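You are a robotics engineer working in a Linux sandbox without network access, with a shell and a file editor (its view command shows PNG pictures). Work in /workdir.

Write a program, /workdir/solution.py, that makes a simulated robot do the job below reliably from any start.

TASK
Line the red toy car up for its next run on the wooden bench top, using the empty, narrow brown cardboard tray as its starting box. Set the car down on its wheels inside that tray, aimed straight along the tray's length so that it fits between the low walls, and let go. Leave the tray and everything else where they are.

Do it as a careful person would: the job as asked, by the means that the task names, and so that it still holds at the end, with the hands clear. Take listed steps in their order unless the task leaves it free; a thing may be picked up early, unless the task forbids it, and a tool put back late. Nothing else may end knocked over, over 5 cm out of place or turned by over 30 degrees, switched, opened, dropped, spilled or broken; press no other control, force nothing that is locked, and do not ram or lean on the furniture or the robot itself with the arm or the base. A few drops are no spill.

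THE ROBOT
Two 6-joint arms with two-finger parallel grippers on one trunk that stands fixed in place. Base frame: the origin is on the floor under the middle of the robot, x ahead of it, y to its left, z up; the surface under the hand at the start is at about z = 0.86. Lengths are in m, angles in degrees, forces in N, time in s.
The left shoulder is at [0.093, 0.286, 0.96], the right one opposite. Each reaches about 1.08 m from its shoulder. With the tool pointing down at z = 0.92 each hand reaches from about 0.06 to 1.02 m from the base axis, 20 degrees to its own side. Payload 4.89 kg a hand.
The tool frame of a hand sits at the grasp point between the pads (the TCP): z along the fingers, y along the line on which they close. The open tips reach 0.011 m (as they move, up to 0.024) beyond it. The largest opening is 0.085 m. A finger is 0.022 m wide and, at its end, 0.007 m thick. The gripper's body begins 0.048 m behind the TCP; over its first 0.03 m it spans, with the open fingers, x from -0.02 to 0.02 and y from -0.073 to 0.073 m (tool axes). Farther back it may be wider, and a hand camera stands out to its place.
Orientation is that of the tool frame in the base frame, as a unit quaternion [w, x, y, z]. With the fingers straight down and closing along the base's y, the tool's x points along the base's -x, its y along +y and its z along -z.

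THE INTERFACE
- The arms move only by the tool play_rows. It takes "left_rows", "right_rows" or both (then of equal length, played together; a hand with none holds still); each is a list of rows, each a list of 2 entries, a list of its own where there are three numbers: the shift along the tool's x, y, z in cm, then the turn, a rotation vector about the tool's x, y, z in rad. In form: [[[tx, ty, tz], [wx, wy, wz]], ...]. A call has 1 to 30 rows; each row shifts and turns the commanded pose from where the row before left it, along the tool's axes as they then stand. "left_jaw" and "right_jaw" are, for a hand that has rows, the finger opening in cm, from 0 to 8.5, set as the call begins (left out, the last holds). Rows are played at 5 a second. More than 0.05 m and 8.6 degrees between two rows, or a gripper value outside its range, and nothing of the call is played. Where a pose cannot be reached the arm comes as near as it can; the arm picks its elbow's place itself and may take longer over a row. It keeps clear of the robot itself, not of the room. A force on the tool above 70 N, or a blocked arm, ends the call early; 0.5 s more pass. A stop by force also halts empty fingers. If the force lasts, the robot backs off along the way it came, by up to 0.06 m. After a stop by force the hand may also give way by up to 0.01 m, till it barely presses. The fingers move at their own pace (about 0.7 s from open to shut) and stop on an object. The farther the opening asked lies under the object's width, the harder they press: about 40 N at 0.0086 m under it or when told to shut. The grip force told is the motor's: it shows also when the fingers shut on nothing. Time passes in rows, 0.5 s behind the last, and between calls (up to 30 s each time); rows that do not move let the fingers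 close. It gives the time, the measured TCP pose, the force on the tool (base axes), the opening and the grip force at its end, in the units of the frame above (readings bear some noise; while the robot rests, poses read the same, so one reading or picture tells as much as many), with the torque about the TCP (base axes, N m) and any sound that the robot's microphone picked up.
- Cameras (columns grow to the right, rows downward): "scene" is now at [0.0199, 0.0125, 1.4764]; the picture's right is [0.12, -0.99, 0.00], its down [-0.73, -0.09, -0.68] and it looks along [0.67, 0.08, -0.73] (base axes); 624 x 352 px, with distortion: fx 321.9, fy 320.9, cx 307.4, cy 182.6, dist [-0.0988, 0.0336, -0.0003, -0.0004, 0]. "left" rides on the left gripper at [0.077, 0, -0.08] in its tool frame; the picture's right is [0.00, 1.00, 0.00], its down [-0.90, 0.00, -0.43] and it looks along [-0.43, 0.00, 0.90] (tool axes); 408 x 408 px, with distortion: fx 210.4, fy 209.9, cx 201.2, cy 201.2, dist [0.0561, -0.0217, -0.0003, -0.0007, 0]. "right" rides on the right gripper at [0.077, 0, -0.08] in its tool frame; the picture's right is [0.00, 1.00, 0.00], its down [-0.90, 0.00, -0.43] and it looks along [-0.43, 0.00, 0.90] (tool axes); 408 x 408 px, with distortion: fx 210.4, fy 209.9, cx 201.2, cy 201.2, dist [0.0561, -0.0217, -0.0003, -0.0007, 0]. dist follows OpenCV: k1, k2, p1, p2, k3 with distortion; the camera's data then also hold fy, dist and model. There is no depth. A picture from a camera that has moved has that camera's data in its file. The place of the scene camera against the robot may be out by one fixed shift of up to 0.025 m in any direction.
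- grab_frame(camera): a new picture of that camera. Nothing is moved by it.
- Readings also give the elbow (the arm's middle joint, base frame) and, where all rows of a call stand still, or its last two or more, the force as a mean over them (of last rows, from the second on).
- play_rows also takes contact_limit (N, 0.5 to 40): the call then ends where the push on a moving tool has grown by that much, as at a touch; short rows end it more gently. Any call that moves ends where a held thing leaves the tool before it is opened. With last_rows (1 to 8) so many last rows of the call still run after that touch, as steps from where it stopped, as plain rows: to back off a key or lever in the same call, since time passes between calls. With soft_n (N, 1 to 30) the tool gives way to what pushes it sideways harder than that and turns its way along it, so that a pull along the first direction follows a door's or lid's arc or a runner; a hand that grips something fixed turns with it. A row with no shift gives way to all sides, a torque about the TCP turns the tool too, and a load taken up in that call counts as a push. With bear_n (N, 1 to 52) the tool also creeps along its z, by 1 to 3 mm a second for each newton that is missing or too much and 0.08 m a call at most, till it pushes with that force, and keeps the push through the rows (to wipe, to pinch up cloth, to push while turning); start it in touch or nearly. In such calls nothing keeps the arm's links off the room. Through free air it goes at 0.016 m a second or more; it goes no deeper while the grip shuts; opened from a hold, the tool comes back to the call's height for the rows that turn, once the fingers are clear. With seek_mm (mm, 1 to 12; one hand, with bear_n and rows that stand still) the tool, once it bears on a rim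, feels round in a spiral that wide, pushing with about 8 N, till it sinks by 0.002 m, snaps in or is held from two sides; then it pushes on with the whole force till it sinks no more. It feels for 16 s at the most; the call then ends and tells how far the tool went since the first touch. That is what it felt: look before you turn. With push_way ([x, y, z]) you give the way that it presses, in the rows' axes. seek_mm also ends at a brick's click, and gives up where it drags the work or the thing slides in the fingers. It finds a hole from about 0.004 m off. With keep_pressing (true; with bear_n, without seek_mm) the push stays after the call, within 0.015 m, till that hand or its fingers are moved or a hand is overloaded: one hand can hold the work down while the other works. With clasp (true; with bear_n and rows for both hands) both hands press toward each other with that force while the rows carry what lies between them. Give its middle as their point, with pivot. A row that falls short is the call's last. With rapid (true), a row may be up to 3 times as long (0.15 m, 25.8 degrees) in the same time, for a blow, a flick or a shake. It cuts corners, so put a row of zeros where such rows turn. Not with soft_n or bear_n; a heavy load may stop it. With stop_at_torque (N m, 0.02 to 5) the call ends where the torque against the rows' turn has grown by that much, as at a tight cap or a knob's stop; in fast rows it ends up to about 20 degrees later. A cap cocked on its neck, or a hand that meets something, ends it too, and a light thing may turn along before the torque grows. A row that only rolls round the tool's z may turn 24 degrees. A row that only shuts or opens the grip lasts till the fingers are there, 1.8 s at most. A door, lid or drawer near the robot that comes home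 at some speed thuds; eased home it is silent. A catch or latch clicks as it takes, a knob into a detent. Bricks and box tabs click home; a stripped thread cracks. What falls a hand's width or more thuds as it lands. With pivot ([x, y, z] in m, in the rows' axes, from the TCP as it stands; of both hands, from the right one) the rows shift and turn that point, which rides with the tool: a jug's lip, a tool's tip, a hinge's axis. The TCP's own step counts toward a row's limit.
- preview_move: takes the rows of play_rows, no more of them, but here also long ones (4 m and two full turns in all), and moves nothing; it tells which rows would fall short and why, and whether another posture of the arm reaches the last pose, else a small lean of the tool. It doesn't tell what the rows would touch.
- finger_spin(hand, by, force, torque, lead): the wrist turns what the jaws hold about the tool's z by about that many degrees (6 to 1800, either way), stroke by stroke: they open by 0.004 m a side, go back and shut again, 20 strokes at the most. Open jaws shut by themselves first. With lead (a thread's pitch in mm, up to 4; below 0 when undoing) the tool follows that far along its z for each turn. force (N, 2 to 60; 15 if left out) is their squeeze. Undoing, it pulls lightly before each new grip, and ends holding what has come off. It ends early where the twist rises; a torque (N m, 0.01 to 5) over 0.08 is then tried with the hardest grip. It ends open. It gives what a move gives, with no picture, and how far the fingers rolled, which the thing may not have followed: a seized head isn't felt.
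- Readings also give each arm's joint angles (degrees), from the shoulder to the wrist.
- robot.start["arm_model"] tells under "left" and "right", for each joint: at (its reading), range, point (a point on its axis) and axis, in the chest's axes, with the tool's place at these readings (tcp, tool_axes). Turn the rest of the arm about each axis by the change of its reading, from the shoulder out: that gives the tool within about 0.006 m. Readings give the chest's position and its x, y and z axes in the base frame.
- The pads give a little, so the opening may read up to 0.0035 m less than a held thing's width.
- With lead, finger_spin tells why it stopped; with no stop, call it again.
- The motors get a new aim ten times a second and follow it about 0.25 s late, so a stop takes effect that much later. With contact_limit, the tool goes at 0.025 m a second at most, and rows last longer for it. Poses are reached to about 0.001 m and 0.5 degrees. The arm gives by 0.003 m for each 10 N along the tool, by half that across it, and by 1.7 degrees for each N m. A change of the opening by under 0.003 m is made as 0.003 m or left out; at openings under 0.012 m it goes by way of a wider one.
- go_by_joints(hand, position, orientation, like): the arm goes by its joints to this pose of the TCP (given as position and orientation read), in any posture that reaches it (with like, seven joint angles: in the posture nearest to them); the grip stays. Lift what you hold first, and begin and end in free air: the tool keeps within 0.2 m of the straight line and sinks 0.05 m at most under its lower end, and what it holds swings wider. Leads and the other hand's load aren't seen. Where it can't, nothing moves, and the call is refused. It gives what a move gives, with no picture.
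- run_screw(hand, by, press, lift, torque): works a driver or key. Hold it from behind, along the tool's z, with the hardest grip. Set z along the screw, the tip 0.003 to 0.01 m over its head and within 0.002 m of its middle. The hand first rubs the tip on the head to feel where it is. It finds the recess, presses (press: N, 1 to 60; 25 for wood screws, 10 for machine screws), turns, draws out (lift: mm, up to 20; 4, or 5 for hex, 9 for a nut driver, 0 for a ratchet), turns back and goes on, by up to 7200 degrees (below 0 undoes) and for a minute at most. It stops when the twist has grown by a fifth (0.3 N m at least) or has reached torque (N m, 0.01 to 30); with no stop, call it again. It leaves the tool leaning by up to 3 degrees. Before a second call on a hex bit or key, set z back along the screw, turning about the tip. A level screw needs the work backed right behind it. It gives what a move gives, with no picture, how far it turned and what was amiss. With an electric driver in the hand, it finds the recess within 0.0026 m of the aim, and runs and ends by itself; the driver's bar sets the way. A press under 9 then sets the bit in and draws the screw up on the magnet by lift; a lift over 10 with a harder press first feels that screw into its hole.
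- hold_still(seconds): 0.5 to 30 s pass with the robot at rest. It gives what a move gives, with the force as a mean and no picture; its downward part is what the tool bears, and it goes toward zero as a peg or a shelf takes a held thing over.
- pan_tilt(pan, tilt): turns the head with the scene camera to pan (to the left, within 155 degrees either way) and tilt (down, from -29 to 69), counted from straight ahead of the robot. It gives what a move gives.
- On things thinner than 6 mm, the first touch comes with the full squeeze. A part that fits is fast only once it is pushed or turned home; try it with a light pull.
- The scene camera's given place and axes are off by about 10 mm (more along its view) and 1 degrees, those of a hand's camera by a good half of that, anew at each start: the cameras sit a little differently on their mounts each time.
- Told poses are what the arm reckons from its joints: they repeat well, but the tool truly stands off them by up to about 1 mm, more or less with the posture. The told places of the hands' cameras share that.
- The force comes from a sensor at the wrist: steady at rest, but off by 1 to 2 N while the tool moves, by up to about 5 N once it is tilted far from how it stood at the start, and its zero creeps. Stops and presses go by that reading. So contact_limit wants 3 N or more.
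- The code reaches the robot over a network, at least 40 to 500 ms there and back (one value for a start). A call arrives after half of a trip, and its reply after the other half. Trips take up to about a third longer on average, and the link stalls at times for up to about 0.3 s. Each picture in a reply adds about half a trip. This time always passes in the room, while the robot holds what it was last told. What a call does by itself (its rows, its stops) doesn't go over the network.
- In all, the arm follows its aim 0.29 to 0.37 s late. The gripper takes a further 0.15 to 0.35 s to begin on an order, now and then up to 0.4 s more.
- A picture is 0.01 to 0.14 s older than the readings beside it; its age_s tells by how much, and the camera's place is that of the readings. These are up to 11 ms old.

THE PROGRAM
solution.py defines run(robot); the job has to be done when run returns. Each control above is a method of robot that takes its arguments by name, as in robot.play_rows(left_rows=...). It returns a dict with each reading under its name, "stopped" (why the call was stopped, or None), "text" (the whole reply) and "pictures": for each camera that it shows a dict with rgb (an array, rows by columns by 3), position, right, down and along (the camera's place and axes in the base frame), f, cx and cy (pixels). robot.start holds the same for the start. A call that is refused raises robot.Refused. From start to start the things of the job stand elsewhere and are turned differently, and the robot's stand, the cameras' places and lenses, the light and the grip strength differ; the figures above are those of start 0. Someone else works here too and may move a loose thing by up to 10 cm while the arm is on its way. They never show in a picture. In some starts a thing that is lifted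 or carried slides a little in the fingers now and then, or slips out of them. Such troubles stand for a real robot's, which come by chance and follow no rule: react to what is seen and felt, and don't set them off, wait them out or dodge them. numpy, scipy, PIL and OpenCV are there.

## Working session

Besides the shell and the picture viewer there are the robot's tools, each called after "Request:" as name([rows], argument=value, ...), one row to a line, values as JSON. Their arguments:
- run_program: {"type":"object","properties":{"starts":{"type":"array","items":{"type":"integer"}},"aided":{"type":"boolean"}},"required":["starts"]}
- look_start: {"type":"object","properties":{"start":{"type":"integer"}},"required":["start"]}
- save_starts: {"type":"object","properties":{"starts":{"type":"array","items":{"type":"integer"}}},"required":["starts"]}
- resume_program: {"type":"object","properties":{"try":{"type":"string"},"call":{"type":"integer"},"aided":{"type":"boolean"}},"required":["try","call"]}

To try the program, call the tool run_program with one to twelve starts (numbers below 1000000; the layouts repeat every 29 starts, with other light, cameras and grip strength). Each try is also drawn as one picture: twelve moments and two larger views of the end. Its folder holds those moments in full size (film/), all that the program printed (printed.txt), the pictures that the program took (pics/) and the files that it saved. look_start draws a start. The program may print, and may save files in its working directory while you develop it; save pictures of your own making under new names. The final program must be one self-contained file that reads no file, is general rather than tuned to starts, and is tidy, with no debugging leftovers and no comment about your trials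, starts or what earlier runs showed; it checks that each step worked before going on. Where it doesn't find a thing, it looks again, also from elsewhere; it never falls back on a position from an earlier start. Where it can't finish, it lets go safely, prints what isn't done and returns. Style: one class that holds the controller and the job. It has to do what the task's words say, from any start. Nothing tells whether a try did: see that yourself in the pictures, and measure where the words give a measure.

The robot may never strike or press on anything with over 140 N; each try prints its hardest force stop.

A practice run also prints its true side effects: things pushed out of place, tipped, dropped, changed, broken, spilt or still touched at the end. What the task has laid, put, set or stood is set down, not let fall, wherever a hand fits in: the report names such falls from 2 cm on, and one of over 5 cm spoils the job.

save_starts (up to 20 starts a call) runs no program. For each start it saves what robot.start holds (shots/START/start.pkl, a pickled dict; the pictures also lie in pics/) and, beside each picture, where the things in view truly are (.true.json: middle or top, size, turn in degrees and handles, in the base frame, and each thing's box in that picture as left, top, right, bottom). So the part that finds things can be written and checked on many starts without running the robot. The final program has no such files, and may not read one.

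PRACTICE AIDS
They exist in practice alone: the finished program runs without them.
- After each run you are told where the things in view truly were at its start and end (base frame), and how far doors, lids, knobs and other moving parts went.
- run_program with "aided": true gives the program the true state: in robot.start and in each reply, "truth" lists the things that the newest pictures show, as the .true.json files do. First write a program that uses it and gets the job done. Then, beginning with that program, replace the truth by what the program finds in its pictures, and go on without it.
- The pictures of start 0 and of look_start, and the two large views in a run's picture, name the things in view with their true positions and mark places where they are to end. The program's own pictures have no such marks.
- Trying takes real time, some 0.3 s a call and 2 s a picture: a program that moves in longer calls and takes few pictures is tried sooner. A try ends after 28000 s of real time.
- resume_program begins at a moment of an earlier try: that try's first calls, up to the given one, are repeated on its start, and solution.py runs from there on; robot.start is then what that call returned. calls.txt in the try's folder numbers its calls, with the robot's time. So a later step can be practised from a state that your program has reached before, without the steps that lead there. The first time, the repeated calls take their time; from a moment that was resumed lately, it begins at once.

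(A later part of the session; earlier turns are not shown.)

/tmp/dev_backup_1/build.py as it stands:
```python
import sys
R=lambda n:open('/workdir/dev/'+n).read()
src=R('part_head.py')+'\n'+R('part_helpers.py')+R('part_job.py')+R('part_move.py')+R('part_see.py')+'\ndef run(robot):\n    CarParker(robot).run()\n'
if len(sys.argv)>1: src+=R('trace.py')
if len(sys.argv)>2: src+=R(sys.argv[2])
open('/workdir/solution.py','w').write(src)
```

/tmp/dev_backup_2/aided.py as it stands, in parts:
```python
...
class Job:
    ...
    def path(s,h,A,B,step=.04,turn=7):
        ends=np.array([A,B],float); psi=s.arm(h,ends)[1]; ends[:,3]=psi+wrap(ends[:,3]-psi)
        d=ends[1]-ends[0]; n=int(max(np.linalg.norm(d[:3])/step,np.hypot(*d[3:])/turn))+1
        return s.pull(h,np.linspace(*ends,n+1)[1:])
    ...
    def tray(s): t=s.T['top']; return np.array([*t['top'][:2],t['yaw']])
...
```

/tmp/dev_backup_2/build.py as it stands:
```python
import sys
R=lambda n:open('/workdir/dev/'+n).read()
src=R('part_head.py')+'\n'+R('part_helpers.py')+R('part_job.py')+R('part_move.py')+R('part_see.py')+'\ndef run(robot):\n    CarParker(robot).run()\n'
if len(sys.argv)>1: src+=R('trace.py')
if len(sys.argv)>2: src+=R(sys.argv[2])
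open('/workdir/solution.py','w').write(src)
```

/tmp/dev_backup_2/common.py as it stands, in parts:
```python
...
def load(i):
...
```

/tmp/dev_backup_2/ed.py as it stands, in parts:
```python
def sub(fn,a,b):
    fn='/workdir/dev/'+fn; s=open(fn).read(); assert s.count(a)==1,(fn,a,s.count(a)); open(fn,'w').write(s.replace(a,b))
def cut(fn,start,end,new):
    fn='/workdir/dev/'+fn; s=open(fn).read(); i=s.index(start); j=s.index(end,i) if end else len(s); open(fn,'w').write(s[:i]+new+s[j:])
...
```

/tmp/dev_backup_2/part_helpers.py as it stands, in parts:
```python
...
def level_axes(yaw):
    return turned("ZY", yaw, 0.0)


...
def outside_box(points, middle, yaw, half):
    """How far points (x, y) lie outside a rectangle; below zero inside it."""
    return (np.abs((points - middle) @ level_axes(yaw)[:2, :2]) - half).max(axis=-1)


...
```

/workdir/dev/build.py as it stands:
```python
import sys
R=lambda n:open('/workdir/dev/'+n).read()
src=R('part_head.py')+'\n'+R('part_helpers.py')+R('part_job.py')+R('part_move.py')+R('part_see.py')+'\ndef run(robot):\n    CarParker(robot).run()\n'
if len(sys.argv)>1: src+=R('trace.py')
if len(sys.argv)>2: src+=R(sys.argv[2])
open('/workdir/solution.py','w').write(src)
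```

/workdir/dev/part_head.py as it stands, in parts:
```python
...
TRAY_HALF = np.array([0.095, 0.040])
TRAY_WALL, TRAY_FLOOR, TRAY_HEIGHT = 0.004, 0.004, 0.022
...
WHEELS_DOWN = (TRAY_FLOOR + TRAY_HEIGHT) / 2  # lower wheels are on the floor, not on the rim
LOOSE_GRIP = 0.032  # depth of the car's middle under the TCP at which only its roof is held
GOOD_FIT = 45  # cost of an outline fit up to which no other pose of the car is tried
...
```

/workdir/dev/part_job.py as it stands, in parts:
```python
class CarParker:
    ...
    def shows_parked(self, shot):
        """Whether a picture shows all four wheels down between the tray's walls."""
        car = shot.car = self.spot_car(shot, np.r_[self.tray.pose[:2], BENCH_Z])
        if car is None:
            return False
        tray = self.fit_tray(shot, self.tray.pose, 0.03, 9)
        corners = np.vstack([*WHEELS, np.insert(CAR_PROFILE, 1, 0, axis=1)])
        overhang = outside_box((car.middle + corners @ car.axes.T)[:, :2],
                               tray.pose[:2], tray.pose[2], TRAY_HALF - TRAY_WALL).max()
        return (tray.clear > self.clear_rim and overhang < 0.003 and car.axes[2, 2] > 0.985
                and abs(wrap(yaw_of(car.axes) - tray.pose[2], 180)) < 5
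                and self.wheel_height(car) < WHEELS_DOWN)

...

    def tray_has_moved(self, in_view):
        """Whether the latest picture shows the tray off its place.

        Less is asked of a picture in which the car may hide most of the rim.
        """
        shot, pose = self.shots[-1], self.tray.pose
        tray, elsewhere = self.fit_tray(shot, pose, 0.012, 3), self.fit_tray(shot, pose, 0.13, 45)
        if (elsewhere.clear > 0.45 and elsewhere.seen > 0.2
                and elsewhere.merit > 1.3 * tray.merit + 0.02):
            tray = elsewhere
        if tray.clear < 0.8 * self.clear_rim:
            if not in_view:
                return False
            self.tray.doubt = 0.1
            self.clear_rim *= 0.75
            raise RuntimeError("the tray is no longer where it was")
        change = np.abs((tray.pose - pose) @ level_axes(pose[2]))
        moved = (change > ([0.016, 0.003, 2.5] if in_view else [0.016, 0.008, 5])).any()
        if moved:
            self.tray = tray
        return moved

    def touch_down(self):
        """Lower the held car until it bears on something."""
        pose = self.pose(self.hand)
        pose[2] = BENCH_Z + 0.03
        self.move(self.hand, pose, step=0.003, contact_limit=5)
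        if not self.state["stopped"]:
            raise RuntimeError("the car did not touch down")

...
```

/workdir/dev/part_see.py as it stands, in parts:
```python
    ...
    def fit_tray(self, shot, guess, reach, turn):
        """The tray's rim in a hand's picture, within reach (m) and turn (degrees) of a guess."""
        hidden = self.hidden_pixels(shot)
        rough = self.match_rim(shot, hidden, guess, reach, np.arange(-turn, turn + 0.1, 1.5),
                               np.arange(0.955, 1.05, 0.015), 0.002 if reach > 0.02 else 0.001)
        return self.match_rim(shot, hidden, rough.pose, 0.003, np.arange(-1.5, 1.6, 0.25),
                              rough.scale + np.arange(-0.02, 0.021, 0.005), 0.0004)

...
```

```bash
cd /workdir/runs && cut -c1-230 015_start59/trace.txt; echo; cut -c1-200 015_start58/trace.txt | grep -v refit_car | head -120
```

```text
       pic 0 scene TRUE toy car [0.847, 0.014, 0.891] 72.0 0 TRUE egg tray [0.706, 0.182, 0.864] 134.0 
   6.1 spot_car() car[0.8444 0.0075 0.891 ] yaw 54.9 tilt 0.0 cost 29 ov 0.65
       pic 1 left TRUE toy car [0.847, 0.014, 0.891] 72.0 0 TRUE egg tray [0.706, 0.182, 0.864] 134.0 
  10.6 spot_car() car[0.8536 0.009  0.891 ] yaw 68.7 tilt 0.0 cost 29 ov 0.80
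  10.6 sight_car() 0.023838316262593938
       pic 2 left TRUE toy car [0.847, 0.014, 0.891] 72.0 0 TRUE egg tray [0.706, 0.182, 0.864] 134.0 
  13.1 plan_grip() plan left cost 10 [ 0.854  0.011  0.907 68.665 -5.     0.   ] -> 140
       pic 3 left TRUE toy car [0.847, 0.014, 0.891] 72.0 0 TRUE egg tray [0.706, 0.182, 0.864] 134.0 
  23.2 spot_car() None
  23.2 fit_tray(0.12, 60) tray[  0.705    0.1845 133.    ] sc 0.995 merit 0.87 seen 1.00 clear 0.87
  23.2 plan_grip() plan left cost -5 [ 0.854  0.011  0.907 68.665 -5.     0.   ] -> 133
       pic 4 left TRUE toy car [0.847, 0.014, 0.891] 72.0 0 TRUE egg tray [0.706, 0.182, 0.864] 134.0 
  27.9 spot_car() car[0.8516 0.0117 0.891 ] yaw -109.0 tilt 0.0 cost 43 ov 0.80
  27.9 sight_car() 0.005887788535982355
  27.9 plan_grip() plan left cost -10 [ 0.852  0.012  0.906 70.995  0.     0.   ] -> 133
       pic 5 left TRUE toy car [0.847, 0.014, 0.891] 72.0 0 TRUE egg tray [0.706, 0.182, 0.864] 134.0 
  30.4 spot_car() car[0.8477 0.0143 0.891 ] yaw 70.7 tilt 0.0 cost 34 ov 0.84
  30.4 sight_car() 0.004880145229384278
       pic 6 left TRUE toy car [0.847, 0.014, 0.891] 72.0 0 TRUE egg tray [0.706, 0.182, 0.864] 134.0 
  35.8 refit_car() car[0.8467 0.0137 0.8872] yaw 71.1 tilt 0.7 cost 39 ov 0.81
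       pic 7 left TRUE toy car [0.847, 0.015, 0.936] 71.0 0 TRUE egg tray [0.706, 0.182, 0.864] 134.0 
  40.8 refit_car() car[0.8473 0.0148 0.9329] yaw 70.3 tilt 0.1 cost 40 ov 0.80
  40.8 refit_car() car[0.8476 0.0151 0.9323] yaw 69.9 tilt 3.3 cost 42 ov 0.82
  40.8 fit_tray(0.012, 3) tray[  0.705    0.1848 133.    ] sc 0.995 merit 0.87 seen 1.00 clear 0.87
SHIFT TRAY
       pic 8 left TRUE toy car [0.778, 0.084, 0.938] 98.0 0 TRUE egg tray [0.706, 0.182, 0.864] 134.0 
  43.5 refit_car() car[0.7771 0.0837 0.9358] yaw 98.3 tilt 0.2 cost 49 ov 0.82
  43.5 refit_car() car[0.7772 0.0832 0.9347] yaw 98.4 tilt 2.7 cost 41 ov 0.83
       pic 9 left TRUE toy car [0.764, 0.097, 0.938] 104.0 0 TRUE egg tray [0.706, 0.182, 0.864] 134.0 
  45.1 refit_car() car[0.7631 0.0973 0.9364] yaw 103.9 tilt 0.3 cost 56 ov 0.82
  45.1 refit_car() car[0.7631 0.0968 0.9345] yaw 104.2 tilt 3.0 cost 46 ov 0.84
       pic 10 left TRUE toy car [0.751, 0.111, 0.938] 110.0 0 TRUE egg tray [0.706, 0.182, 0.864] 134.0 
  46.9 refit_car() car[0.7494 0.1113 0.9368] yaw 109.8 tilt 0.3 cost 58 ov 0.83
  46.9 refit_car() car[0.7496 0.1108 0.9353] yaw 110.0 tilt 3.4 cost 47 ov 0.85
       pic 11 left TRUE toy car [0.737, 0.125, 0.935] 115.0 1 TRUE egg tray [0.706, 0.182, 0.864] 134.0 
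  48.6 refit_car() car[0.7356 0.1255 0.9354] yaw 114.4 tilt 0.2 cost 55 ov 0.83
  48.6 refit_car() car[0.7356 0.1246 0.9328] yaw 114.8 tilt 4.4 cost 38 ov 0.86
       pic 12 left TRUE toy car [0.723, 0.139, 0.936] 120.0 1 TRUE egg tray [0.706, 0.182, 0.864] 134.0 
  50.2 refit_car() car[0.7222 0.139  0.9362] yaw 120.0 tilt 0.3 cost 55 ov 0.85
  50.2 refit_car() car[0.7224 0.1382 0.9333] yaw 120.5 tilt 5.0 cost 34 ov 0.88
       pic 13 left TRUE toy car [0.723, 0.139, 0.942] 120.0 1 TRUE egg tray [0.706, 0.182, 0.864] 134.0 
  51.9 refit_car() car[0.7222 0.1382 0.9395] yaw 120.3 tilt 5.1 cost 31 ov 0.88
  51.9 refit_car() car[0.7222 0.1383 0.9397] yaw 120.2 tilt 4.5 cost 31 ov 0.88
       pic 14 left TRUE toy car [0.709, 0.153, 0.942] 125.0 1 TRUE egg tray [0.706, 0.182, 0.864] 134.0 
  53.6 refit_car() car[0.7082 0.1526 0.9391] yaw 125.7 tilt 5.1 cost 33 ov 0.90
  53.6 refit_car() car[0.7082 0.1526 0.9392] yaw 125.7 tilt 4.9 cost 33 ov 0.90
       pic 15 left TRUE toy car [0.695, 0.167, 0.942] 131.0 1 TRUE egg tray [0.706, 0.182, 0.864] 134.0 
  55.3 refit_car() car[0.6949 0.1665 0.9398] yaw 130.9 tilt 5.1 cost 33 ov 0.90
  55.3 refit_car() car[0.6945 0.1666 0.9406] yaw 131.1 tilt 3.4 cost 32 ov 0.90
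       pic 16 left TRUE toy car [0.681, 0.181, 0.942] 136.0 1 TRUE egg tray [0.706, 0.182, 0.864] 134.0 
  57.0 refit_car() car[0.6812 0.1804 0.9394] yaw 136.1 tilt 5.0 cost 44 ov 0.90
  57.0 refit_car() car[0.6809 0.1807 0.9401] yaw 135.9 tilt 3.4 cost 43 ov 0.89
       pic 17 left TRUE toy car [0.667, 0.195, 0.943] 142.0 1 TRUE egg tray [0.706, 0.182, 0.864] 134.0 
  58.8 refit_car() car[0.6675 0.1947 0.94  ] yaw 141.0 tilt 4.9 cost 61 ov 0.86
  58.8 refit_car() car[0.6673 0.1948 0.9405] yaw 141.0 tilt 3.8 cost 61 ov 0.87
       pic 18 left TRUE toy car [0.653, 0.209, 0.942] 147.0 1 TRUE egg tray [0.706, 0.182, 0.864] 134.0 
  60.4 refit_car() car[0.6536 0.2089 0.9398] yaw 146.3 tilt 4.9 cost 68 ov 0.86
  60.4 refit_car() car[0.6534 0.209  0.94  ] yaw 146.3 tilt 4.3 cost 68 ov 0.86
       pic 19 left TRUE toy car [0.639, 0.223, 0.943] 153.0 1 TRUE egg tray [0.706, 0.182, 0.864] 134.0 
  62.1 refit_car() car[0.6391 0.2223 0.9401] yaw 152.4 tilt 4.9 cost 74 ov 0.86
  62.1 refit_car() car[0.639  0.2224 0.9405] yaw 152.4 tilt 4.2 cost 75 ov 0.86
       pic 20 left TRUE toy car [0.625, 0.237, 0.943] 158.0 1 TRUE egg tray [0.706, 0.182, 0.864] 134.0 
  63.9 refit_car() car[0.6253 0.2372 0.9404] yaw 157.5 tilt 5.0 cost 63 ov 0.88
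  63.9 refit_car() car[0.6252 0.2373 0.9407] yaw 157.4 tilt 4.4 cost 63 ov 0.87
  63.9 fit_tray(0.012, 3) tray[  0.6633   0.2191 158.4633] sc 1.010 merit 0.04 seen 0.39 clear 0.09
  63.9 fit_tray(0.13, 45) tray[  0.6829   0.2073 132.4633] sc 0.980 merit 0.29 seen 0.40 clear 0.73
  63.9 tray_has_moved() True
       pic 21 left TRUE toy car [0.644, 0.244, 0.942] 138.0 1 TRUE egg tray [0.706, 0.182, 0.864] 134.0 
  66.9 refit_car() car[0.6442 0.2434 0.9396] yaw 137.3 tilt 5.1 cost 52 ov 0.89
  66.9 refit_car() car[0.6441 0.2435 0.9399] yaw 137.3 tilt 4.5 cost 53 ov 0.89
       pic 22 left TRUE toy car [0.649, 0.245, 0.943] 133.0 1 TRUE egg tray [0.706, 0.182, 0.864] 134.0 
  68.6 refit_car() car[0.6494 0.2447 0.9405] yaw 132.6 tilt 5.1 cost 37 ov 0.90
  68.6 refit_car() car[0.6493 0.2448 0.9408] yaw 132.5 tilt 4.3 cost 38 ov 0.90
  68.6 fit_tray(0.012, 3) tray[  0.6833   0.2077 131.9633] sc 0.990 merit 0.23 seen 0.31 clear 0.76
  68.6 fit_tray(0.13, 45) tray[  0.6831   0.2076 132.2133] sc 0.990 merit 0.23 seen 0.31 clear 0.77
  68.6 tray_has_moved() False
       pic 23 left TRUE toy car [0.672, 0.22, 0.943] 133.0 1 TRUE egg tray [0.706, 0.182, 0.864] 134.0 
  71.1 refit_car() car[0.672  0.2194 0.9404] yaw 132.1 tilt 4.6 cost 48 ov 0.90
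  71.1 refit_car() car[0.6719 0.2195 0.9406] yaw 132.1 tilt 3.8 cost 48 ov 0.90
       pic 24 left TRUE toy car [0.683, 0.208, 0.942] 133.0 1 TRUE egg tray [0.706, 0.182, 0.864] 134.0 
  72.9 refit_car() car[0.6833 0.2077 0.9392] yaw 132.6 tilt 5.2 cost 46 ov 0.89
  72.9 refit_car() car[0.6832 0.2079 0.9397] yaw 132.5 tilt 4.3 cost 46 ov 0.89
  72.9 fit_tray(0.012, 3) tray[  0.694    0.1982 131.4633] sc 0.990 merit 0.16 seen 0.33 clear 0.49
  72.9 fit_tray(0.13, 45) tray[  0.6835   0.3616 123.7133] sc 0.960 merit 0.22 seen 0.80 clear 0.27
  72.9 tray_has_moved() False
  78.7 STOP stopped in row 12 (left hand): the force on the tool changed by as much as was asked; the 
  78.7 touch_down() None
       pic 25 left TRUE toy car [0.683, 0.209, 0.902] 133.0 2 TRUE egg tray [0.706, 0.182, 0.864] 134.0 
  78.7 refit_car() car[0.683  0.2076 0.8997] yaw 132.9 tilt 5.1 cost 33 ov 0.90
  78.7 refit_car() car[0.683  0.2077 0.8997] yaw 132.9 tilt 5.0 cost 34 ov 0.90
  78.7 fit_tray(0.012, 3) tray[  0.6867   0.2009 133.9633] sc 0.990 merit 0.20 seen 0.44 clear 0.46
  78.7 fit_tray(0.13, 45) tray[  0.6811   0.3528 121.9633] sc 1.015 merit 0.23 seen 0.88 clear 0.27
  78.7 tray_has_moved() False
  85.0 let_go() None
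       pic 26 left TRUE toy car [0.683, 0.208, 0.898] 133.0 5 TRUE egg tray [0.706, 0.182, 0.864] 134.0 
  86.4 spot_car() car[0.6817 0.211  0.8982] yaw 132.2 tilt 0.0 cost 20 ov 0.91
  86.4 fit_tray(0.03, 9) tray[  0.7042   0.1851 133.4633] sc 0.995 merit 0.44 seen 0.55 clear 0.81
  86.4 shows_parked() False
       pic 27 left TRUE toy car [0.683, 0.208, 0.898] 133.0 5 TRUE egg tray [0.706, 0.182, 0.864] 134.0 
  88.9 spot_car() car[0.6815 0.2103 0.8991] yaw 132.0 tilt 0.0 cost 33 ov 0.89
  88.9 fit_tray(0.03, 9) tray[  0.702    0.1868 133.2133] sc 0.995 merit 0.39 seen 0.54 clear 0.72
  88.9 shows_parked() True

       pic 0 scene TRUE toy car [0.881, 0.127, 0.891] 59.0 0 TRUE egg tray [0.808, 0.291, 0.864] 48.0 
   6.5 spot_car() car[0.9405 0.1392 0.891 ] yaw 55.9 tilt 0.0 cost 16 ov 0.79
       pic 1 left TRUE toy car [0.881, 0.127, 0.891] 59.0 0 TRUE egg tray [0.808, 0.291, 0.864] 48.0 
  10.8 spot_car() car[0.8825 0.1261 0.891 ] yaw 57.4 tilt 0.0 cost 30 ov 0.83
  10.8 sight_car() 0.06094226846040414
       pic 2 left TRUE toy car [0.881, 0.127, 0.891] 59.0 0 TRUE egg tray [0.808, 0.291, 0.864] 48.0 
  13.0 plan_grip() plan left cost 2 [ 0.883  0.126  0.906 57.397  0.     0.   ] -> 60
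       pic 3 left TRUE toy car [0.881, 0.127, 0.891] 59.0 0 TRUE egg tray [0.808, 0.291, 0.864] 48.0 
  20.9 spot_car() car[0.887  0.1237 0.891 ] yaw 61.1 tilt 0.0 cost 34 ov 0.82
  20.9 fit_tray(0.12, 60) tray[ 0.8077  0.2911 49.25  ] sc 1.005 merit 0.67 seen 1.00 clear 0.67
  20.9 plan_grip() plan left cost -12 [ 0.883  0.126  0.906 57.397  0.     0.   ] -> 49
       pic 4 left TRUE toy car [0.881, 0.127, 0.891] 59.0 0 TRUE egg tray [0.808, 0.291, 0.864] 48.0 
  24.3 spot_car() car[0.8827 0.1266 0.891 ] yaw 59.5 tilt 0.0 cost 33 ov 0.85
  24.3 sight_car() 0.0026906220483677613
  24.3 plan_grip() plan left cost -12 [ 0.883  0.127  0.906 59.457  0.     0.   ] -> 49
       pic 5 left TRUE toy car [0.881, 0.127, 0.891] 59.0 0 TRUE egg tray [0.808, 0.291, 0.864] 48.0 
  26.5 spot_car() car[0.8813 0.1271 0.891 ] yaw 59.9 tilt 0.0 cost 40 ov 0.84
  26.5 sight_car() 0.0019296546915991142
       pic 6 left TRUE toy car [0.881, 0.127, 0.891] 59.0 0 TRUE egg tray [0.808, 0.291, 0.864] 48.0 
       pic 7 left TRUE toy car [0.882, 0.128, 0.938] 59.0 0 TRUE egg tray [0.808, 0.291, 0.864] 48.0 
  35.7 fit_tray(0.012, 3) tray[ 0.808   0.2908 49.25  ] sc 1.005 merit 0.67 seen 1.00 clear 0.67
SHIFT TRAY
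       pic 8 left TRUE toy car [0.845, 0.19, 0.938] 47.0 0 TRUE egg tray [0.808, 0.291, 0.864] 48.0 
       pic 9 left TRUE toy car [0.826, 0.221, 0.938] 40.0 0 TRUE egg tray [0.808, 0.291, 0.864] 48.0 
       pic 10 left TRUE toy car [0.807, 0.252, 0.938] 34.0 0 TRUE egg tray [0.808, 0.291, 0.864] 48.0 
       pic 11 left TRUE toy car [0.798, 0.267, 0.938] 30.0 0 TRUE egg tray [0.808, 0.291, 0.864] 48.0 
  42.9 fit_tray(0.012, 3) tray[ 0.7571  0.2456 34.3264] sc 1.010 merit 0.04 seen 0.35 clear 0.12
  42.9 fit_tray(0.13, 45) tray[ 0.7789  0.3163 45.5764] sc 1.000 merit 0.26 seen 0.61 clear 0.43
       pic 12 left TRUE toy car [0.796, 0.229, 0.938] 30.0 0 TRUE egg tray [0.808, 0.291, 0.864] 48.0 
       pic 13 left TRUE toy car [0.795, 0.172, 0.938] 30.0 0 TRUE egg tray [0.808, 0.291, 0.864] 48.0 
       pic 14 left TRUE toy car [0.792, 0.038, 0.938] 30.0 0 TRUE egg tray [0.808, 0.291, 0.864] 48.0 
       pic 15 left TRUE toy car [0.79, -0.02, 0.937] 30.0 0 TRUE egg tray [0.808, 0.291, 0.864] 48.0 
  51.9 carry_aside() None
  56.8 STOP stopped in row 19 (left hand): the force on the tool changed by as much as was asked; the 
  56.8 touch_down() None
  61.6 let_go() None
       pic 16 scene TRUE toy car [0.79, -0.02, 0.891] 30.0 0 TRUE egg tray [0.808, 0.291, 0.864] 48.0 
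  68.2 spot_car() car[ 0.8398 -0.0168  0.891 ] yaw 26.6 tilt 0.0 cost 13 ov 0.85
       pic 17 left TRUE toy car [0.79, -0.02, 0.891] 30.0 0 TRUE egg tray [0.808, 0.291, 0.864] 48.0 
  72.6 spot_car() car[ 0.7921 -0.021   0.891 ] yaw 29.5 tilt 0.0 cost 14 ov 0.89
  72.6 sight_car() 0.0509031104389268
       pic 18 left TRUE toy car [0.79, -0.02, 0.891] 30.0 0 TRUE egg tray [0.808, 0.291, 0.864] 48.0 
  74.8 plan_grip() plan left cost -12 [ 0.792 -0.021  0.906 29.461  0.     0.   ] -> 31
       pic 19 left TRUE toy car [0.79, -0.02, 0.891] 30.0 0 TRUE egg tray [0.808, 0.291, 0.864] 48.0 
  78.3 spot_car() None
  78.3 fit_tray(0.12, 60) tray[ 0.8075  0.2915 49.3264] sc 1.005 merit 0.62 seen 0.99 clear 0.62
  78.3 plan_grip() plan left cost -11 [ 0.792 -0.021  0.906 29.461  0.     0.   ] -> 49
       pic 20 left TRUE toy car [0.79, -0.02, 0.891] 30.0 0 TRUE egg tray [0.808, 0.291, 0.864] 48.0 
  81.1 spot_car() None
  81.1 fit_tray(0.12, 60) tray[ 0.8084  0.2913 49.3264] sc 1.005 merit 0.66 seen 1.00 clear 0.67
  81.1 plan_grip() plan left cost -11 [ 0.792 -0.021  0.906 29.461  0.     0.   ] -> 49
       pic 21 left TRUE toy car [0.79, -0.02, 0.891] 30.0 0 TRUE egg tray [0.808, 0.291, 0.864] 48.0 
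  85.0 spot_car() car[ 0.7897 -0.0201  0.891 ] yaw 30.9 tilt 0.0 cost 16 ov 0.92
  85.0 sight_car() 0.004027627869885296
  85.0 plan_grip() plan left cost -11 [ 0.79  -0.02   0.906 30.915  0.     0.   ] -> 49
       pic 22 left TRUE toy car [0.79, -0.02, 0.891] 30.0 0 TRUE egg tray [0.808, 0.291, 0.864] 48.0 
  87.5 spot_car() car[ 0.7904 -0.0203  0.891 ] yaw 30.3 tilt 0.0 cost 24 ov 0.91
  87.5 sight_car() 0.001334156356334252
       pic 23 left TRUE toy car [0.79, -0.02, 0.891] 30.0 0 TRUE egg tray [0.808, 0.291, 0.864] 48.0 
       pic 24 left TRUE toy car [0.791, -0.02, 0.937] 30.0 0 TRUE egg tray [0.808, 0.291, 0.864] 48.0 
  96.8 fit_tray(0.012, 3) tray[ 0.8083  0.2914 49.0764] sc 1.005 merit 0.67 seen 1.00 clear 0.67
       pic 25 left TRUE toy car [0.811, 0.115, 0.937] 37.0 0 TRUE egg tray [0.808, 0.291, 0.864] 48.0 
       pic 26 left TRUE toy car [0.822, 0.193, 0.937] 42.0 0 TRUE egg tray [0.808, 0.291, 0.864] 48.0 
       pic 27 left TRUE toy car [0.827, 0.232, 0.937] 44.0 0 TRUE egg tray [0.808, 0.291, 0.864] 48.0 
       pic 28 left TRUE toy car [0.833, 0.271, 0.937] 46.0 0 TRUE egg tray [0.808, 0.291, 0.864] 48.0 
       pic 29 left TRUE toy car [0.838, 0.309, 0.937] 48.0 0 TRUE egg tray [0.808, 0.291, 0.864] 48.0 
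       pic 30 left TRUE toy car [0.841, 0.329, 0.938] 49.0 0 TRUE egg tray [0.808, 0.291, 0.864] 48.0 
 108.1 fit_tray(0.012, 3) tray[ 0.8076  0.2925 49.8264] sc 0.980 merit 0.17 seen 0.34 clear 0.52
 108.1 fit_tray(0.13, 45) tray[ 0.7653  0.4046 45.3264] sc 0.940 merit 0.24 seen 0.80 clear 0.31
 108.1 tray_has_moved() False
       pic 31 left TRUE toy car [0.819, 0.304, 0.937] 49.0 0 TRUE egg tray [0.808, 0.291, 0.864] 48.0 
       pic 32 left TRUE toy car [0.809, 0.292, 0.938] 49.0 0 TRUE egg tray [0.808, 0.291, 0.864] 48.0 
 111.7 fit_tray(0.012, 3) tray[ 0.8054  0.2886 48.3264] sc 0.965 merit 0.17 seen 0.31 clear 0.55
 111.7 fit_tray(0.13, 45) tray[ 0.7867  0.3184 45.5764] sc 1.065 merit 0.25 seen 0.55 clear 0.45
 111.7 tray_has_moved() True
       pic 33 left TRUE toy car [0.815, 0.322, 0.937] 47.0 0 TRUE egg tray [0.808, 0.291, 0.864] 48.0 
       pic 34 left TRUE toy car [0.822, 0.355, 0.938] 46.0 0 TRUE egg tray [0.808, 0.291, 0.864] 48.0 
 115.7 fit_tray(0.012, 3) tray[ 0.7836  0.3277 45.3264] sc 0.960 merit 0.07 seen 0.36 clear 0.20
 115.7 fit_tray(0.13, 45) tray[ 0.7501  0.4183 44.3264] sc 0.995 merit 0.14 seen 0.80 clear 0.18
       pic 35 left TRUE toy car [0.819, 0.315, 0.938] 46.0 0 TRUE egg tray [0.808, 0.291, 0.864] 48.0 
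       pic 36 left TRUE toy car [0.815, 0.276, 0.938] 46.0 0 TRUE egg tray [0.808, 0.291, 0.864] 48.0 
       pic 37 left TRUE toy car [0.812, 0.237, 0.937] 46.0 0 TRUE egg tray [0.808, 0.291, 0.864] 48.0 
       pic 38 left TRUE toy car [0.8, 0.098, 0.938] 46.0 0 TRUE egg tray [0.808, 0.291, 0.864] 48.0 
       pic 39 left TRUE toy car [0.79, -0.021, 0.938] 46.0 0 TRUE egg tray [0.808, 0.291, 0.864] 48.0 
 126.7 carry_aside() None
 131.5 STOP stopped in row 18 (left hand): the force on the tool changed by as much as was asked; the 
 131.5 touch_down() None
 136.3 let_go() None
       pic 40 scene TRUE toy car [0.789, -0.02, 0.891] 46.0 0 TRUE egg tray [0.808, 0.291, 0.864] 48.0 
 142.9 spot_car() car[ 0.8396 -0.0171  0.891 ] yaw 42.9 tilt 0.0 cost 18 ov 0.82
       pic 41 left TRUE toy car [0.789, -0.02, 0.891] 46.0 0 TRUE egg tray [0.808, 0.291, 0.864] 48.0 
 147.2 spot_car() car[ 0.7906 -0.0222  0.891 ] yaw 44.8 tilt 0.0 cost 24 ov 0.87
 147.2 sight_car() 0.051270269544269866
       pic 42 left TRUE toy car [0.789, -0.02, 0.891] 46.0 0 TRUE egg tray [0.808, 0.291, 0.864] 48.0 
 149.4 plan_grip() plan left cost -10 [ 0.791 -0.022  0.906 44.795  0.     0.   ] -> 46
       pic 43 left TRUE toy car [0.789, -0.02, 0.891] 46.0 0 TRUE egg tray [0.808, 0.291, 0.864] 48.0 
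 153.3 spot_car() None
 153.3 fit_tray(0.12, 60) tray[ 0.8082  0.2909 48.8264] sc 1.000 merit 0.69 seen 1.00 clear 0.70
 153.3 plan_grip() plan left cost -11 [ 0.791 -0.022  0.906 44.795  0.     0.   ] -> 49
       pic 44 left TRUE toy car [0.789, -0.02, 0.891] 46.0 0 TRUE egg tray [0.808, 0.291, 0.864] 48.0 
 158.1 spot_car() car[ 0.7885 -0.0207  0.891 ] yaw 46.4 tilt 0.0 cost 26 ov 0.88
 158.1 sight_car() 0.004257022425328228
 158.1 plan_grip() plan left cost -11 [ 0.789 -0.021  0.906 46.442  0.     0.   ] -> 49
       pic 45 left TRUE toy car [0.789, -0.02, 0.891] 46.0 0 TRUE egg tray [0.808, 0.291, 0.864] 48.0 
 160.4 spot_car() car[ 0.7891 -0.0202  0.891 ] yaw 46.3 tilt 0.0 cost 38 ov 0.87
 160.4 sight_car() 0.0009692398829465599
       pic 46 left TRUE toy car [0.789, -0.02, 0.891] 46.0 0 TRUE egg tray [0.808, 0.291, 0.864] 48.0 
       pic 47 left TRUE toy car [0.79, -0.021, 0.938] 46.0 0 TRUE egg tray [0.808, 0.291, 0.864] 48.0 
 170.2 fit_tray(0.012, 3) tray[ 0.8085  0.2917 48.5764] sc 0.990 merit 0.73 seen 1.00 clear 0.73
       pic 48 left TRUE toy car [0.81, 0.116, 0.938] 47.0 0 TRUE egg tray [0.808, 0.291, 0.864] 48.0 
       pic 49 left TRUE toy car [0.822, 0.194, 0.937] 47.0 0 TRUE egg tray [0.808, 0.291, 0.864] 48.0 
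       pic 50 left TRUE toy car [0.827, 0.232, 0.937] 48.0 0 TRUE egg tray [0.808, 0.291, 0.864] 48.0 
       pic 51 left TRUE toy car [0.833, 0.271, 0.938] 48.0 0 TRUE egg tray [0.808, 0.291, 0.864] 48.0 
       pic 52 left TRUE toy car [0.839, 0.31, 0.938] 48.0 0 TRUE egg tray [0.808, 0.291, 0.864] 48.0 
       pic 53 left TRUE toy car [0.841, 0.329, 0.938] 48.0 0 TRUE egg tray [0.808, 0.291, 0.864] 48.0 
 181.7 fit_tray(0.012, 3) tray[ 0.8071  0.2911 49.8264] sc 0.980 merit 0.18 seen 0.33 clear 0.55
 181.7 fit_tray(0.13, 45) tray[ 0.7608  0.4025 45.0764] sc 0.990 merit 0.24 seen 0.78 clear 0.31
 181.7 tray_has_moved() False
       pic 54 left TRUE toy car [0.82, 0.305, 0.938] 48.0 0 TRUE egg tray [0.808, 0.291, 0.864] 48.0 
       pic 55 left TRUE toy car [0.809, 0.291, 0.937] 48.0 0 TRUE egg tray [0.808, 0.291, 0.864] 48.0 
```

View /workdir/runs/015_start59/film.png

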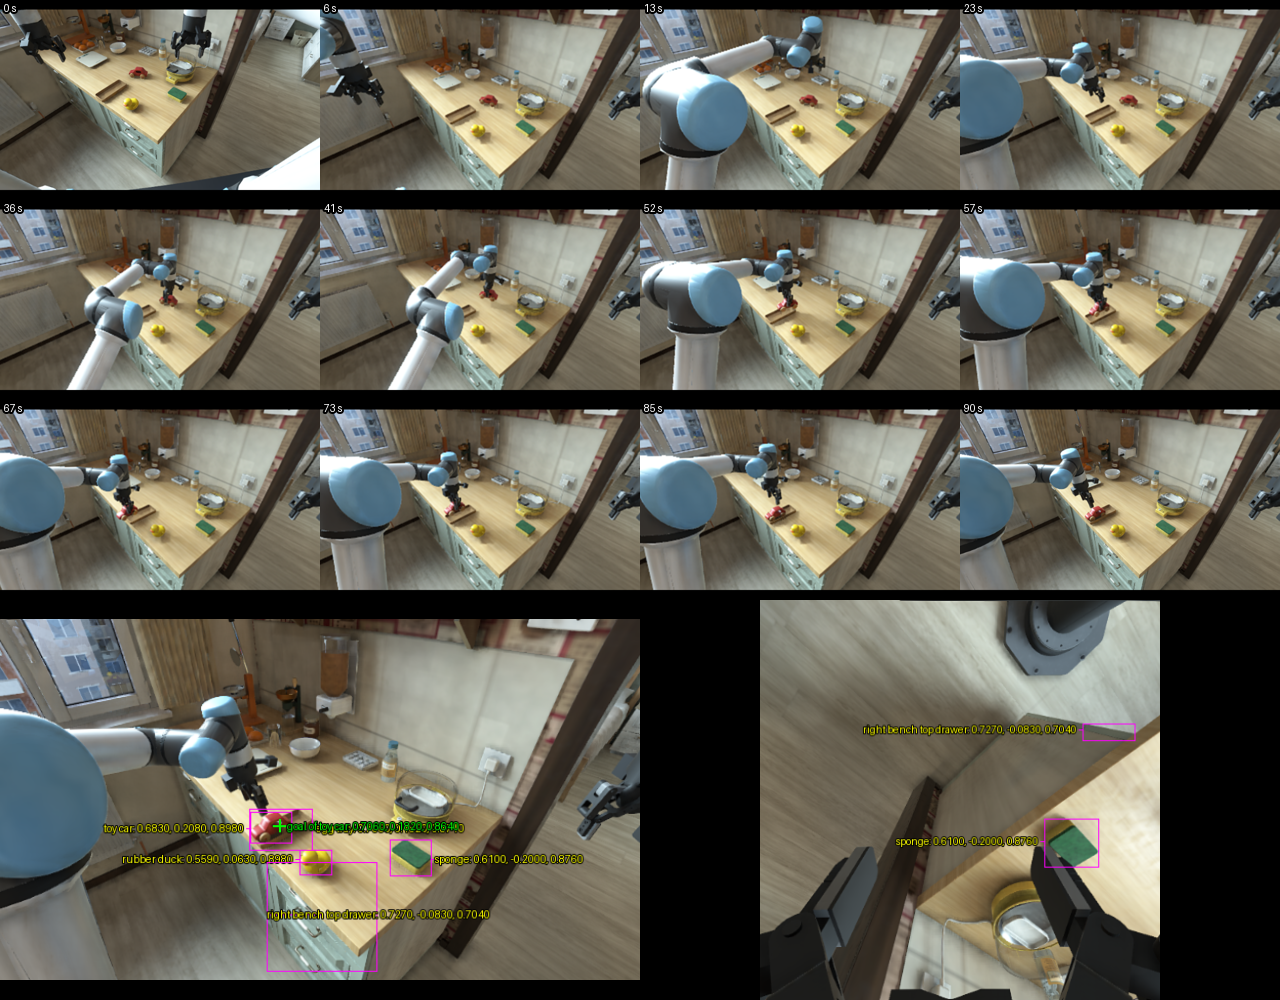

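```bash
cd /workdir/dev && cp -r /workdir/dev /tmp/dev_backup_3 && cat ed.py && cat > /tmp/e1.py <<'EOF'
import sys; sys.path.insert(0,'/workdir/dev')
from ed import *
cut(J,'    def tray_has_moved(self, in_view):','    def touch_down(self):','''    def tray_has_moved(self, in_view):
        """Whether the latest picture shows the tray a little off its place, which is corrected.

        The car hides the tray's ends, so a tray that is far off has to be measured anew with
        an empty hand. Less is asked of a picture in which most of the rim may be hidden.
        """
        shot, pose = self.shots[-1], self.tray.pose
        near, far = self.fit_tray(shot, pose, 0.012, 3), self.fit_tray(shot, pose, 0.13, 45)
        clear = near.clear > 0.8 * self.clear_rim
        elsewhere = (far.clear > 0.16 / self.clear_rim and far.seen > 0.2
                     and far.merit > 1.3 * near.merit + 0.02)
        if elsewhere or (in_view and not clear):
            self.tray.doubt = 0.1
            self.clear_rim *= 0.75
            raise RuntimeError("the tray is no longer where it was")
        change = (near.pose - pose) @ level_axes(pose[2]) * [0, 1, 1]
        moved = clear and (np.abs(change[1:]) > ([0.003, 2.5] if in_view else [0.008, 5])).any()
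        if moved:
            self.tray.pose = pose + level_axes(pose[2]) @ change
        return moved

''')
sub(J,'''        overhang = outside_box((car.middle + corners @ car.axes.T)[:, :2],
                               tray.pose[:2], tray.pose[2], TRAY_HALF - TRAY_WALL).max()
''','''        room = TRAY_HALF - TRAY_WALL - [END_MARGIN, 0]
        overhang = outside_box((car.middle + corners @ car.axes.T)[:, :2],
                               tray.pose[:2], tray.pose[2], room).max()
''')
sub(H,'''LOOSE_GRIP =''','''END_MARGIN = 0.010  # to be seen between the parked car and the tray's end walls
LOOSE_GRIP =''')
EOF
python3 /tmp/e1.py && grep -n "END_MARGIN" *.py
cat > /tmp/chk_moves.py <<'EOF'
import pickle,glob,numpy as np
n=0
for f in sorted(glob.glob('/workdir/runs/*/log.pkl')):
    d=pickle.load(open(f,'rb'))
    if not isinstance(d,dict) or not d['start'].get('truth'): continue
    n+=1
    T={t['name']:np.array(t['centre']) for t in d['start']['truth'] if 'centre' in t}
    seen=set()
    for i,l in enumerate(d['log']):
        if l['cam']!='scene' and l['state'][l['cam']+'_finger_gap']<0.07: break
        for t in l['truth'] or []:
            if 'centre' in t and t['name'] in T and t['name'] not in seen and np.linalg.norm(T[t['name']]-t['centre'])>0.006:
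                seen.add(t['name']); print(f,i,t['name'],T[t['name']],t['centre'])
print(n)
EOF
python3 /tmp/chk_moves.py | head -30
```

```text
def sub(fn,a,b):
    fn='/workdir/dev/'+fn; s=open(fn).read(); assert s.count(a)==1,(fn,a,s.count(a)); open(fn,'w').write(s.replace(a,b))
def cut(fn,start,end,new):
    fn='/workdir/dev/'+fn; s=open(fn).read(); i=s.index(start); j=s.index(end,i) if end else len(s); open(fn,'w').write(s[:i]+new+s[j:])
J,M,S,H='part_job.py','part_move.py','part_see.py','part_head.py'
part_head.py:67:END_MARGIN = 0.010  # to be seen between the parked car and the tray's end walls
part_job.py:129:        room = TRAY_HALF - TRAY_WALL - [END_MARGIN, 0]
/workdir/runs/011_start44/log.pkl 11 egg boiler lid [ 0.813 -0.262  0.974] [0.819, -0.262, 0.975]
/workdir/runs/011_start44/log.pkl 13 egg boiler start button [ 0.753 -0.185  0.894] [0.752, -0.193, 0.894]
/workdir/runs/011_start44/log.pkl 13 egg boiler [ 0.813 -0.262  0.897] [0.82, -0.263, 0.897]
/workdir/runs/013_start51/log.pkl 6 toy car [ 0.938 -0.025  0.891] [0.965, -0.027, 0.891]
58
```

```bash
cd /workdir/runs && cut -c1-200 013_start51/trace.txt | head -50; cat 013_start51/printed.txt; cat 013_start51/calls.txt | cut -c1-160 | head -30
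```

```text
       pic 0 scene TRUE toy car [0.938, -0.025, 0.891] -89.0 0 TRUE egg tray [0.81, 0.16, 0.864] 144.0 
   5.1 spot_car() car[ 0.9766 -0.0418  0.891 ] yaw -71.5 tilt 0.0 cost 27 ov 0.65
       pic 1 right TRUE toy car [0.938, -0.025, 0.891] -89.0 0 TRUE egg tray [0.81, 0.16, 0.864] 144.0 
  10.0 spot_car() car[ 0.9387 -0.0286  0.891 ] yaw -92.5 tilt 0.0 cost 32 ov 0.77
  10.0 sight_car() 0.062175890943800875
  10.0 plan_grip() plan left cost 85 [  0.932  -0.026   0.906  87.537  -5.    -20.   ] -> 135
       pic 2 left TRUE toy car [0.938, -0.025, 0.891] -89.0 0 TRUE egg tray [0.81, 0.16, 0.864] 144.0 
  21.4 spot_car() None
  21.4 fit_tray(0.12, 60) tray[  0.8089   0.1618 144.25  ] sc 1.000 merit 0.74 seen 1.00 clear 0.74
  21.4 plan_grip() plan left cost 71 [  0.932  -0.026   0.906  87.537  -5.    -20.   ] -> 144
       pic 3 left TRUE toy car [0.938, -0.025, 0.891] -89.0 0 TRUE egg tray [0.81, 0.16, 0.864] 144.0 
  25.0 spot_car() car[ 0.941 -0.025  0.891] yaw -89.3 tilt 0.0 cost 38 ov 0.82
  25.0 sight_car() 0.007640253036122476
  25.0 plan_grip() plan left cost 42 [  0.936  -0.02    0.907  90.733 -15.    -15.   ] -> 144
       pic 4 left TRUE toy car [0.938, -0.025, 0.891] -89.0 0 TRUE egg tray [0.81, 0.16, 0.864] 144.0 
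  26.9 spot_car() car[ 0.9409 -0.0263  0.891 ] yaw -89.4 tilt 0.0 cost 60 ov 0.82
  26.9 sight_car() 0.0013829525930815522
       pic 5 left TRUE toy car [0.938, -0.025, 0.891] -89.0 0 TRUE egg tray [0.81, 0.16, 0.864] 144.0 
  31.7 refit_car() car[ 0.9407 -0.0259  0.8854] yaw -91.4 tilt 3.1 cost 54 ov 0.85
  36.2 STOP stopped in row 4 (left hand): the held thing left the tool; the commanded pose is now the 
  39.5 let_go() None
       pic 6 scene TRUE toy car [0.965, -0.027, 0.891] -104.0 0 TRUE egg tray [0.81, 0.16, 0.864] 144.0 
  45.8 spot_car() car[ 1.0035 -0.0451  0.891 ] yaw -89.1 tilt 0.0 cost 22 ov 0.67
       pic 7 right TRUE toy car [0.965, -0.027, 0.891] -104.0 0 TRUE egg tray [0.81, 0.16, 0.864] 144.0 
  49.8 spot_car() car[ 0.9666 -0.0302  0.891 ] yaw -105.2 tilt 0.0 cost 21 ov 0.83
  49.8 sight_car() 0.05668400584330593
  49.8 plan_grip() plan left cost 132 [  0.959  -0.024   0.907  94.797 -20.    -20.   ] -> 144
       pic 8 left TRUE toy car [0.965, -0.027, 0.891] -104.0 0 TRUE egg tray [0.81, 0.16, 0.864] 144.0 
  59.5 spot_car() None
  59.5 fit_tray(0.12, 60) tray[  0.8089   0.1612 144.    ] sc 1.000 merit 0.72 seen 1.00 clear 0.72
  59.5 spot_car() None
  59.5 is_parked() False
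  59.5 plan_grip() plan left cost 116 [  0.959  -0.024   0.907  94.797 -20.    -20.   ] -> 144
       pic 9 left TRUE toy car [0.965, -0.027, 0.891] -104.0 0 TRUE egg tray [0.81, 0.16, 0.864] 144.0 
  63.2 spot_car() car[ 0.9676 -0.0285  0.891 ] yaw -102.9 tilt 0.0 cost 36 ov 0.83
  63.2 sight_car() 0.004384447594338262
  63.2 plan_grip() plan left cost 116 [  0.96   -0.022   0.907  97.073 -20.    -20.   ] -> 144
       pic 10 left TRUE toy car [0.965, -0.027, 0.891] -104.0 0 TRUE egg tray [0.81, 0.16, 0.864] 144.0 
  65.5 spot_car() car[ 0.9663 -0.0279  0.891 ] yaw -103.3 tilt 0.0 cost 53 ov 0.82
  65.5 sight_car() 0.0018892198096329448
       pic 11 left TRUE toy car [0.965, -0.027, 0.891] -104.0 0 TRUE egg tray [0.81, 0.16, 0.864] 144.0 
  70.4 refit_car() car[ 0.9667 -0.0282  0.8877] yaw -105.6 tilt 2.4 cost 59 ov 0.81
       pic 12 left TRUE toy car [0.964, -0.026, 0.938] -83.0 19 TRUE egg tray [0.81, 0.16, 0.864] 144.0 
  74.6 refit_car() car[ 0.9646 -0.0234  0.9373] yaw -85.6 tilt 21.0 cost 47 ov 0.84
  74.6 refit_car() car[ 0.9646 -0.0232  0.9371] yaw -85.6 tilt 20.7 cost 48 ov 0.85
  74.6 fit_tray(0.012, 3) tray[  0.8096   0.1615 144.    ] sc 1.000 merit 0.72 seen 1.00 clear 0.72
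  76.5 STOP stopped in row 4 (left hand): the held thing left the tool; the commanded pose is now the 
  80.0 let_go() None
       pic 13 scene TRUE toy car [0.977, 0.025, 0.891] -54.0 0 TRUE egg tray [0.81, 0.16, 0.864] 144.0 
  86.2 spot_car() car[1.0059 0.0137 0.891 ] yaw 138.9 tilt 0.0 cost 29 ov 0.60
Setback: stopped in row 4 (left hand): the held thing left the tool; the commanded pose is now the measured one
Setback: stopped in row 4 (left hand): the held thing left the tool; the commanded pose is now the measured one
Done: the car stands on its wheels in the tray, along its length.
1 1.9 s play_rows
2 3.9 s play_rows
3 5.1 s pan_tilt
4 5.1 s grab_frame
5 10.0 s play_rows
6 10.0 s grab_frame
7 16.5 s play_rows
8 21.4 s play_rows
9 21.4 s grab_frame
10 25.0 s play_rows
11 25.1 s grab_frame
12 26.9 s play_rows
13 26.9 s grab_frame
14 28.8 s play_rows
15 31.7 s play_rows
16 31.8 s grab_frame
17 34.4 s play_rows
18 36.2 s play_rows
19 37.8 s play_rows
20 39.5 s play_rows
21 40.7 s play_rows
22 44.8 s play_rows
23 45.8 s pan_tilt
24 45.9 s grab_frame
25 49.8 s play_rows
26 49.9 s grab_frame
27 54.6 s play_rows
28 59.5 s play_rows
29 59.6 s grab_frame
30 63.2 s play_rows
```

```bash
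cd /workdir/dev && python3 build.py dev x_move.py && python3 -c "import ast;ast.parse(open('/workdir/solution.py').read())"
```

```text
(no output)
```

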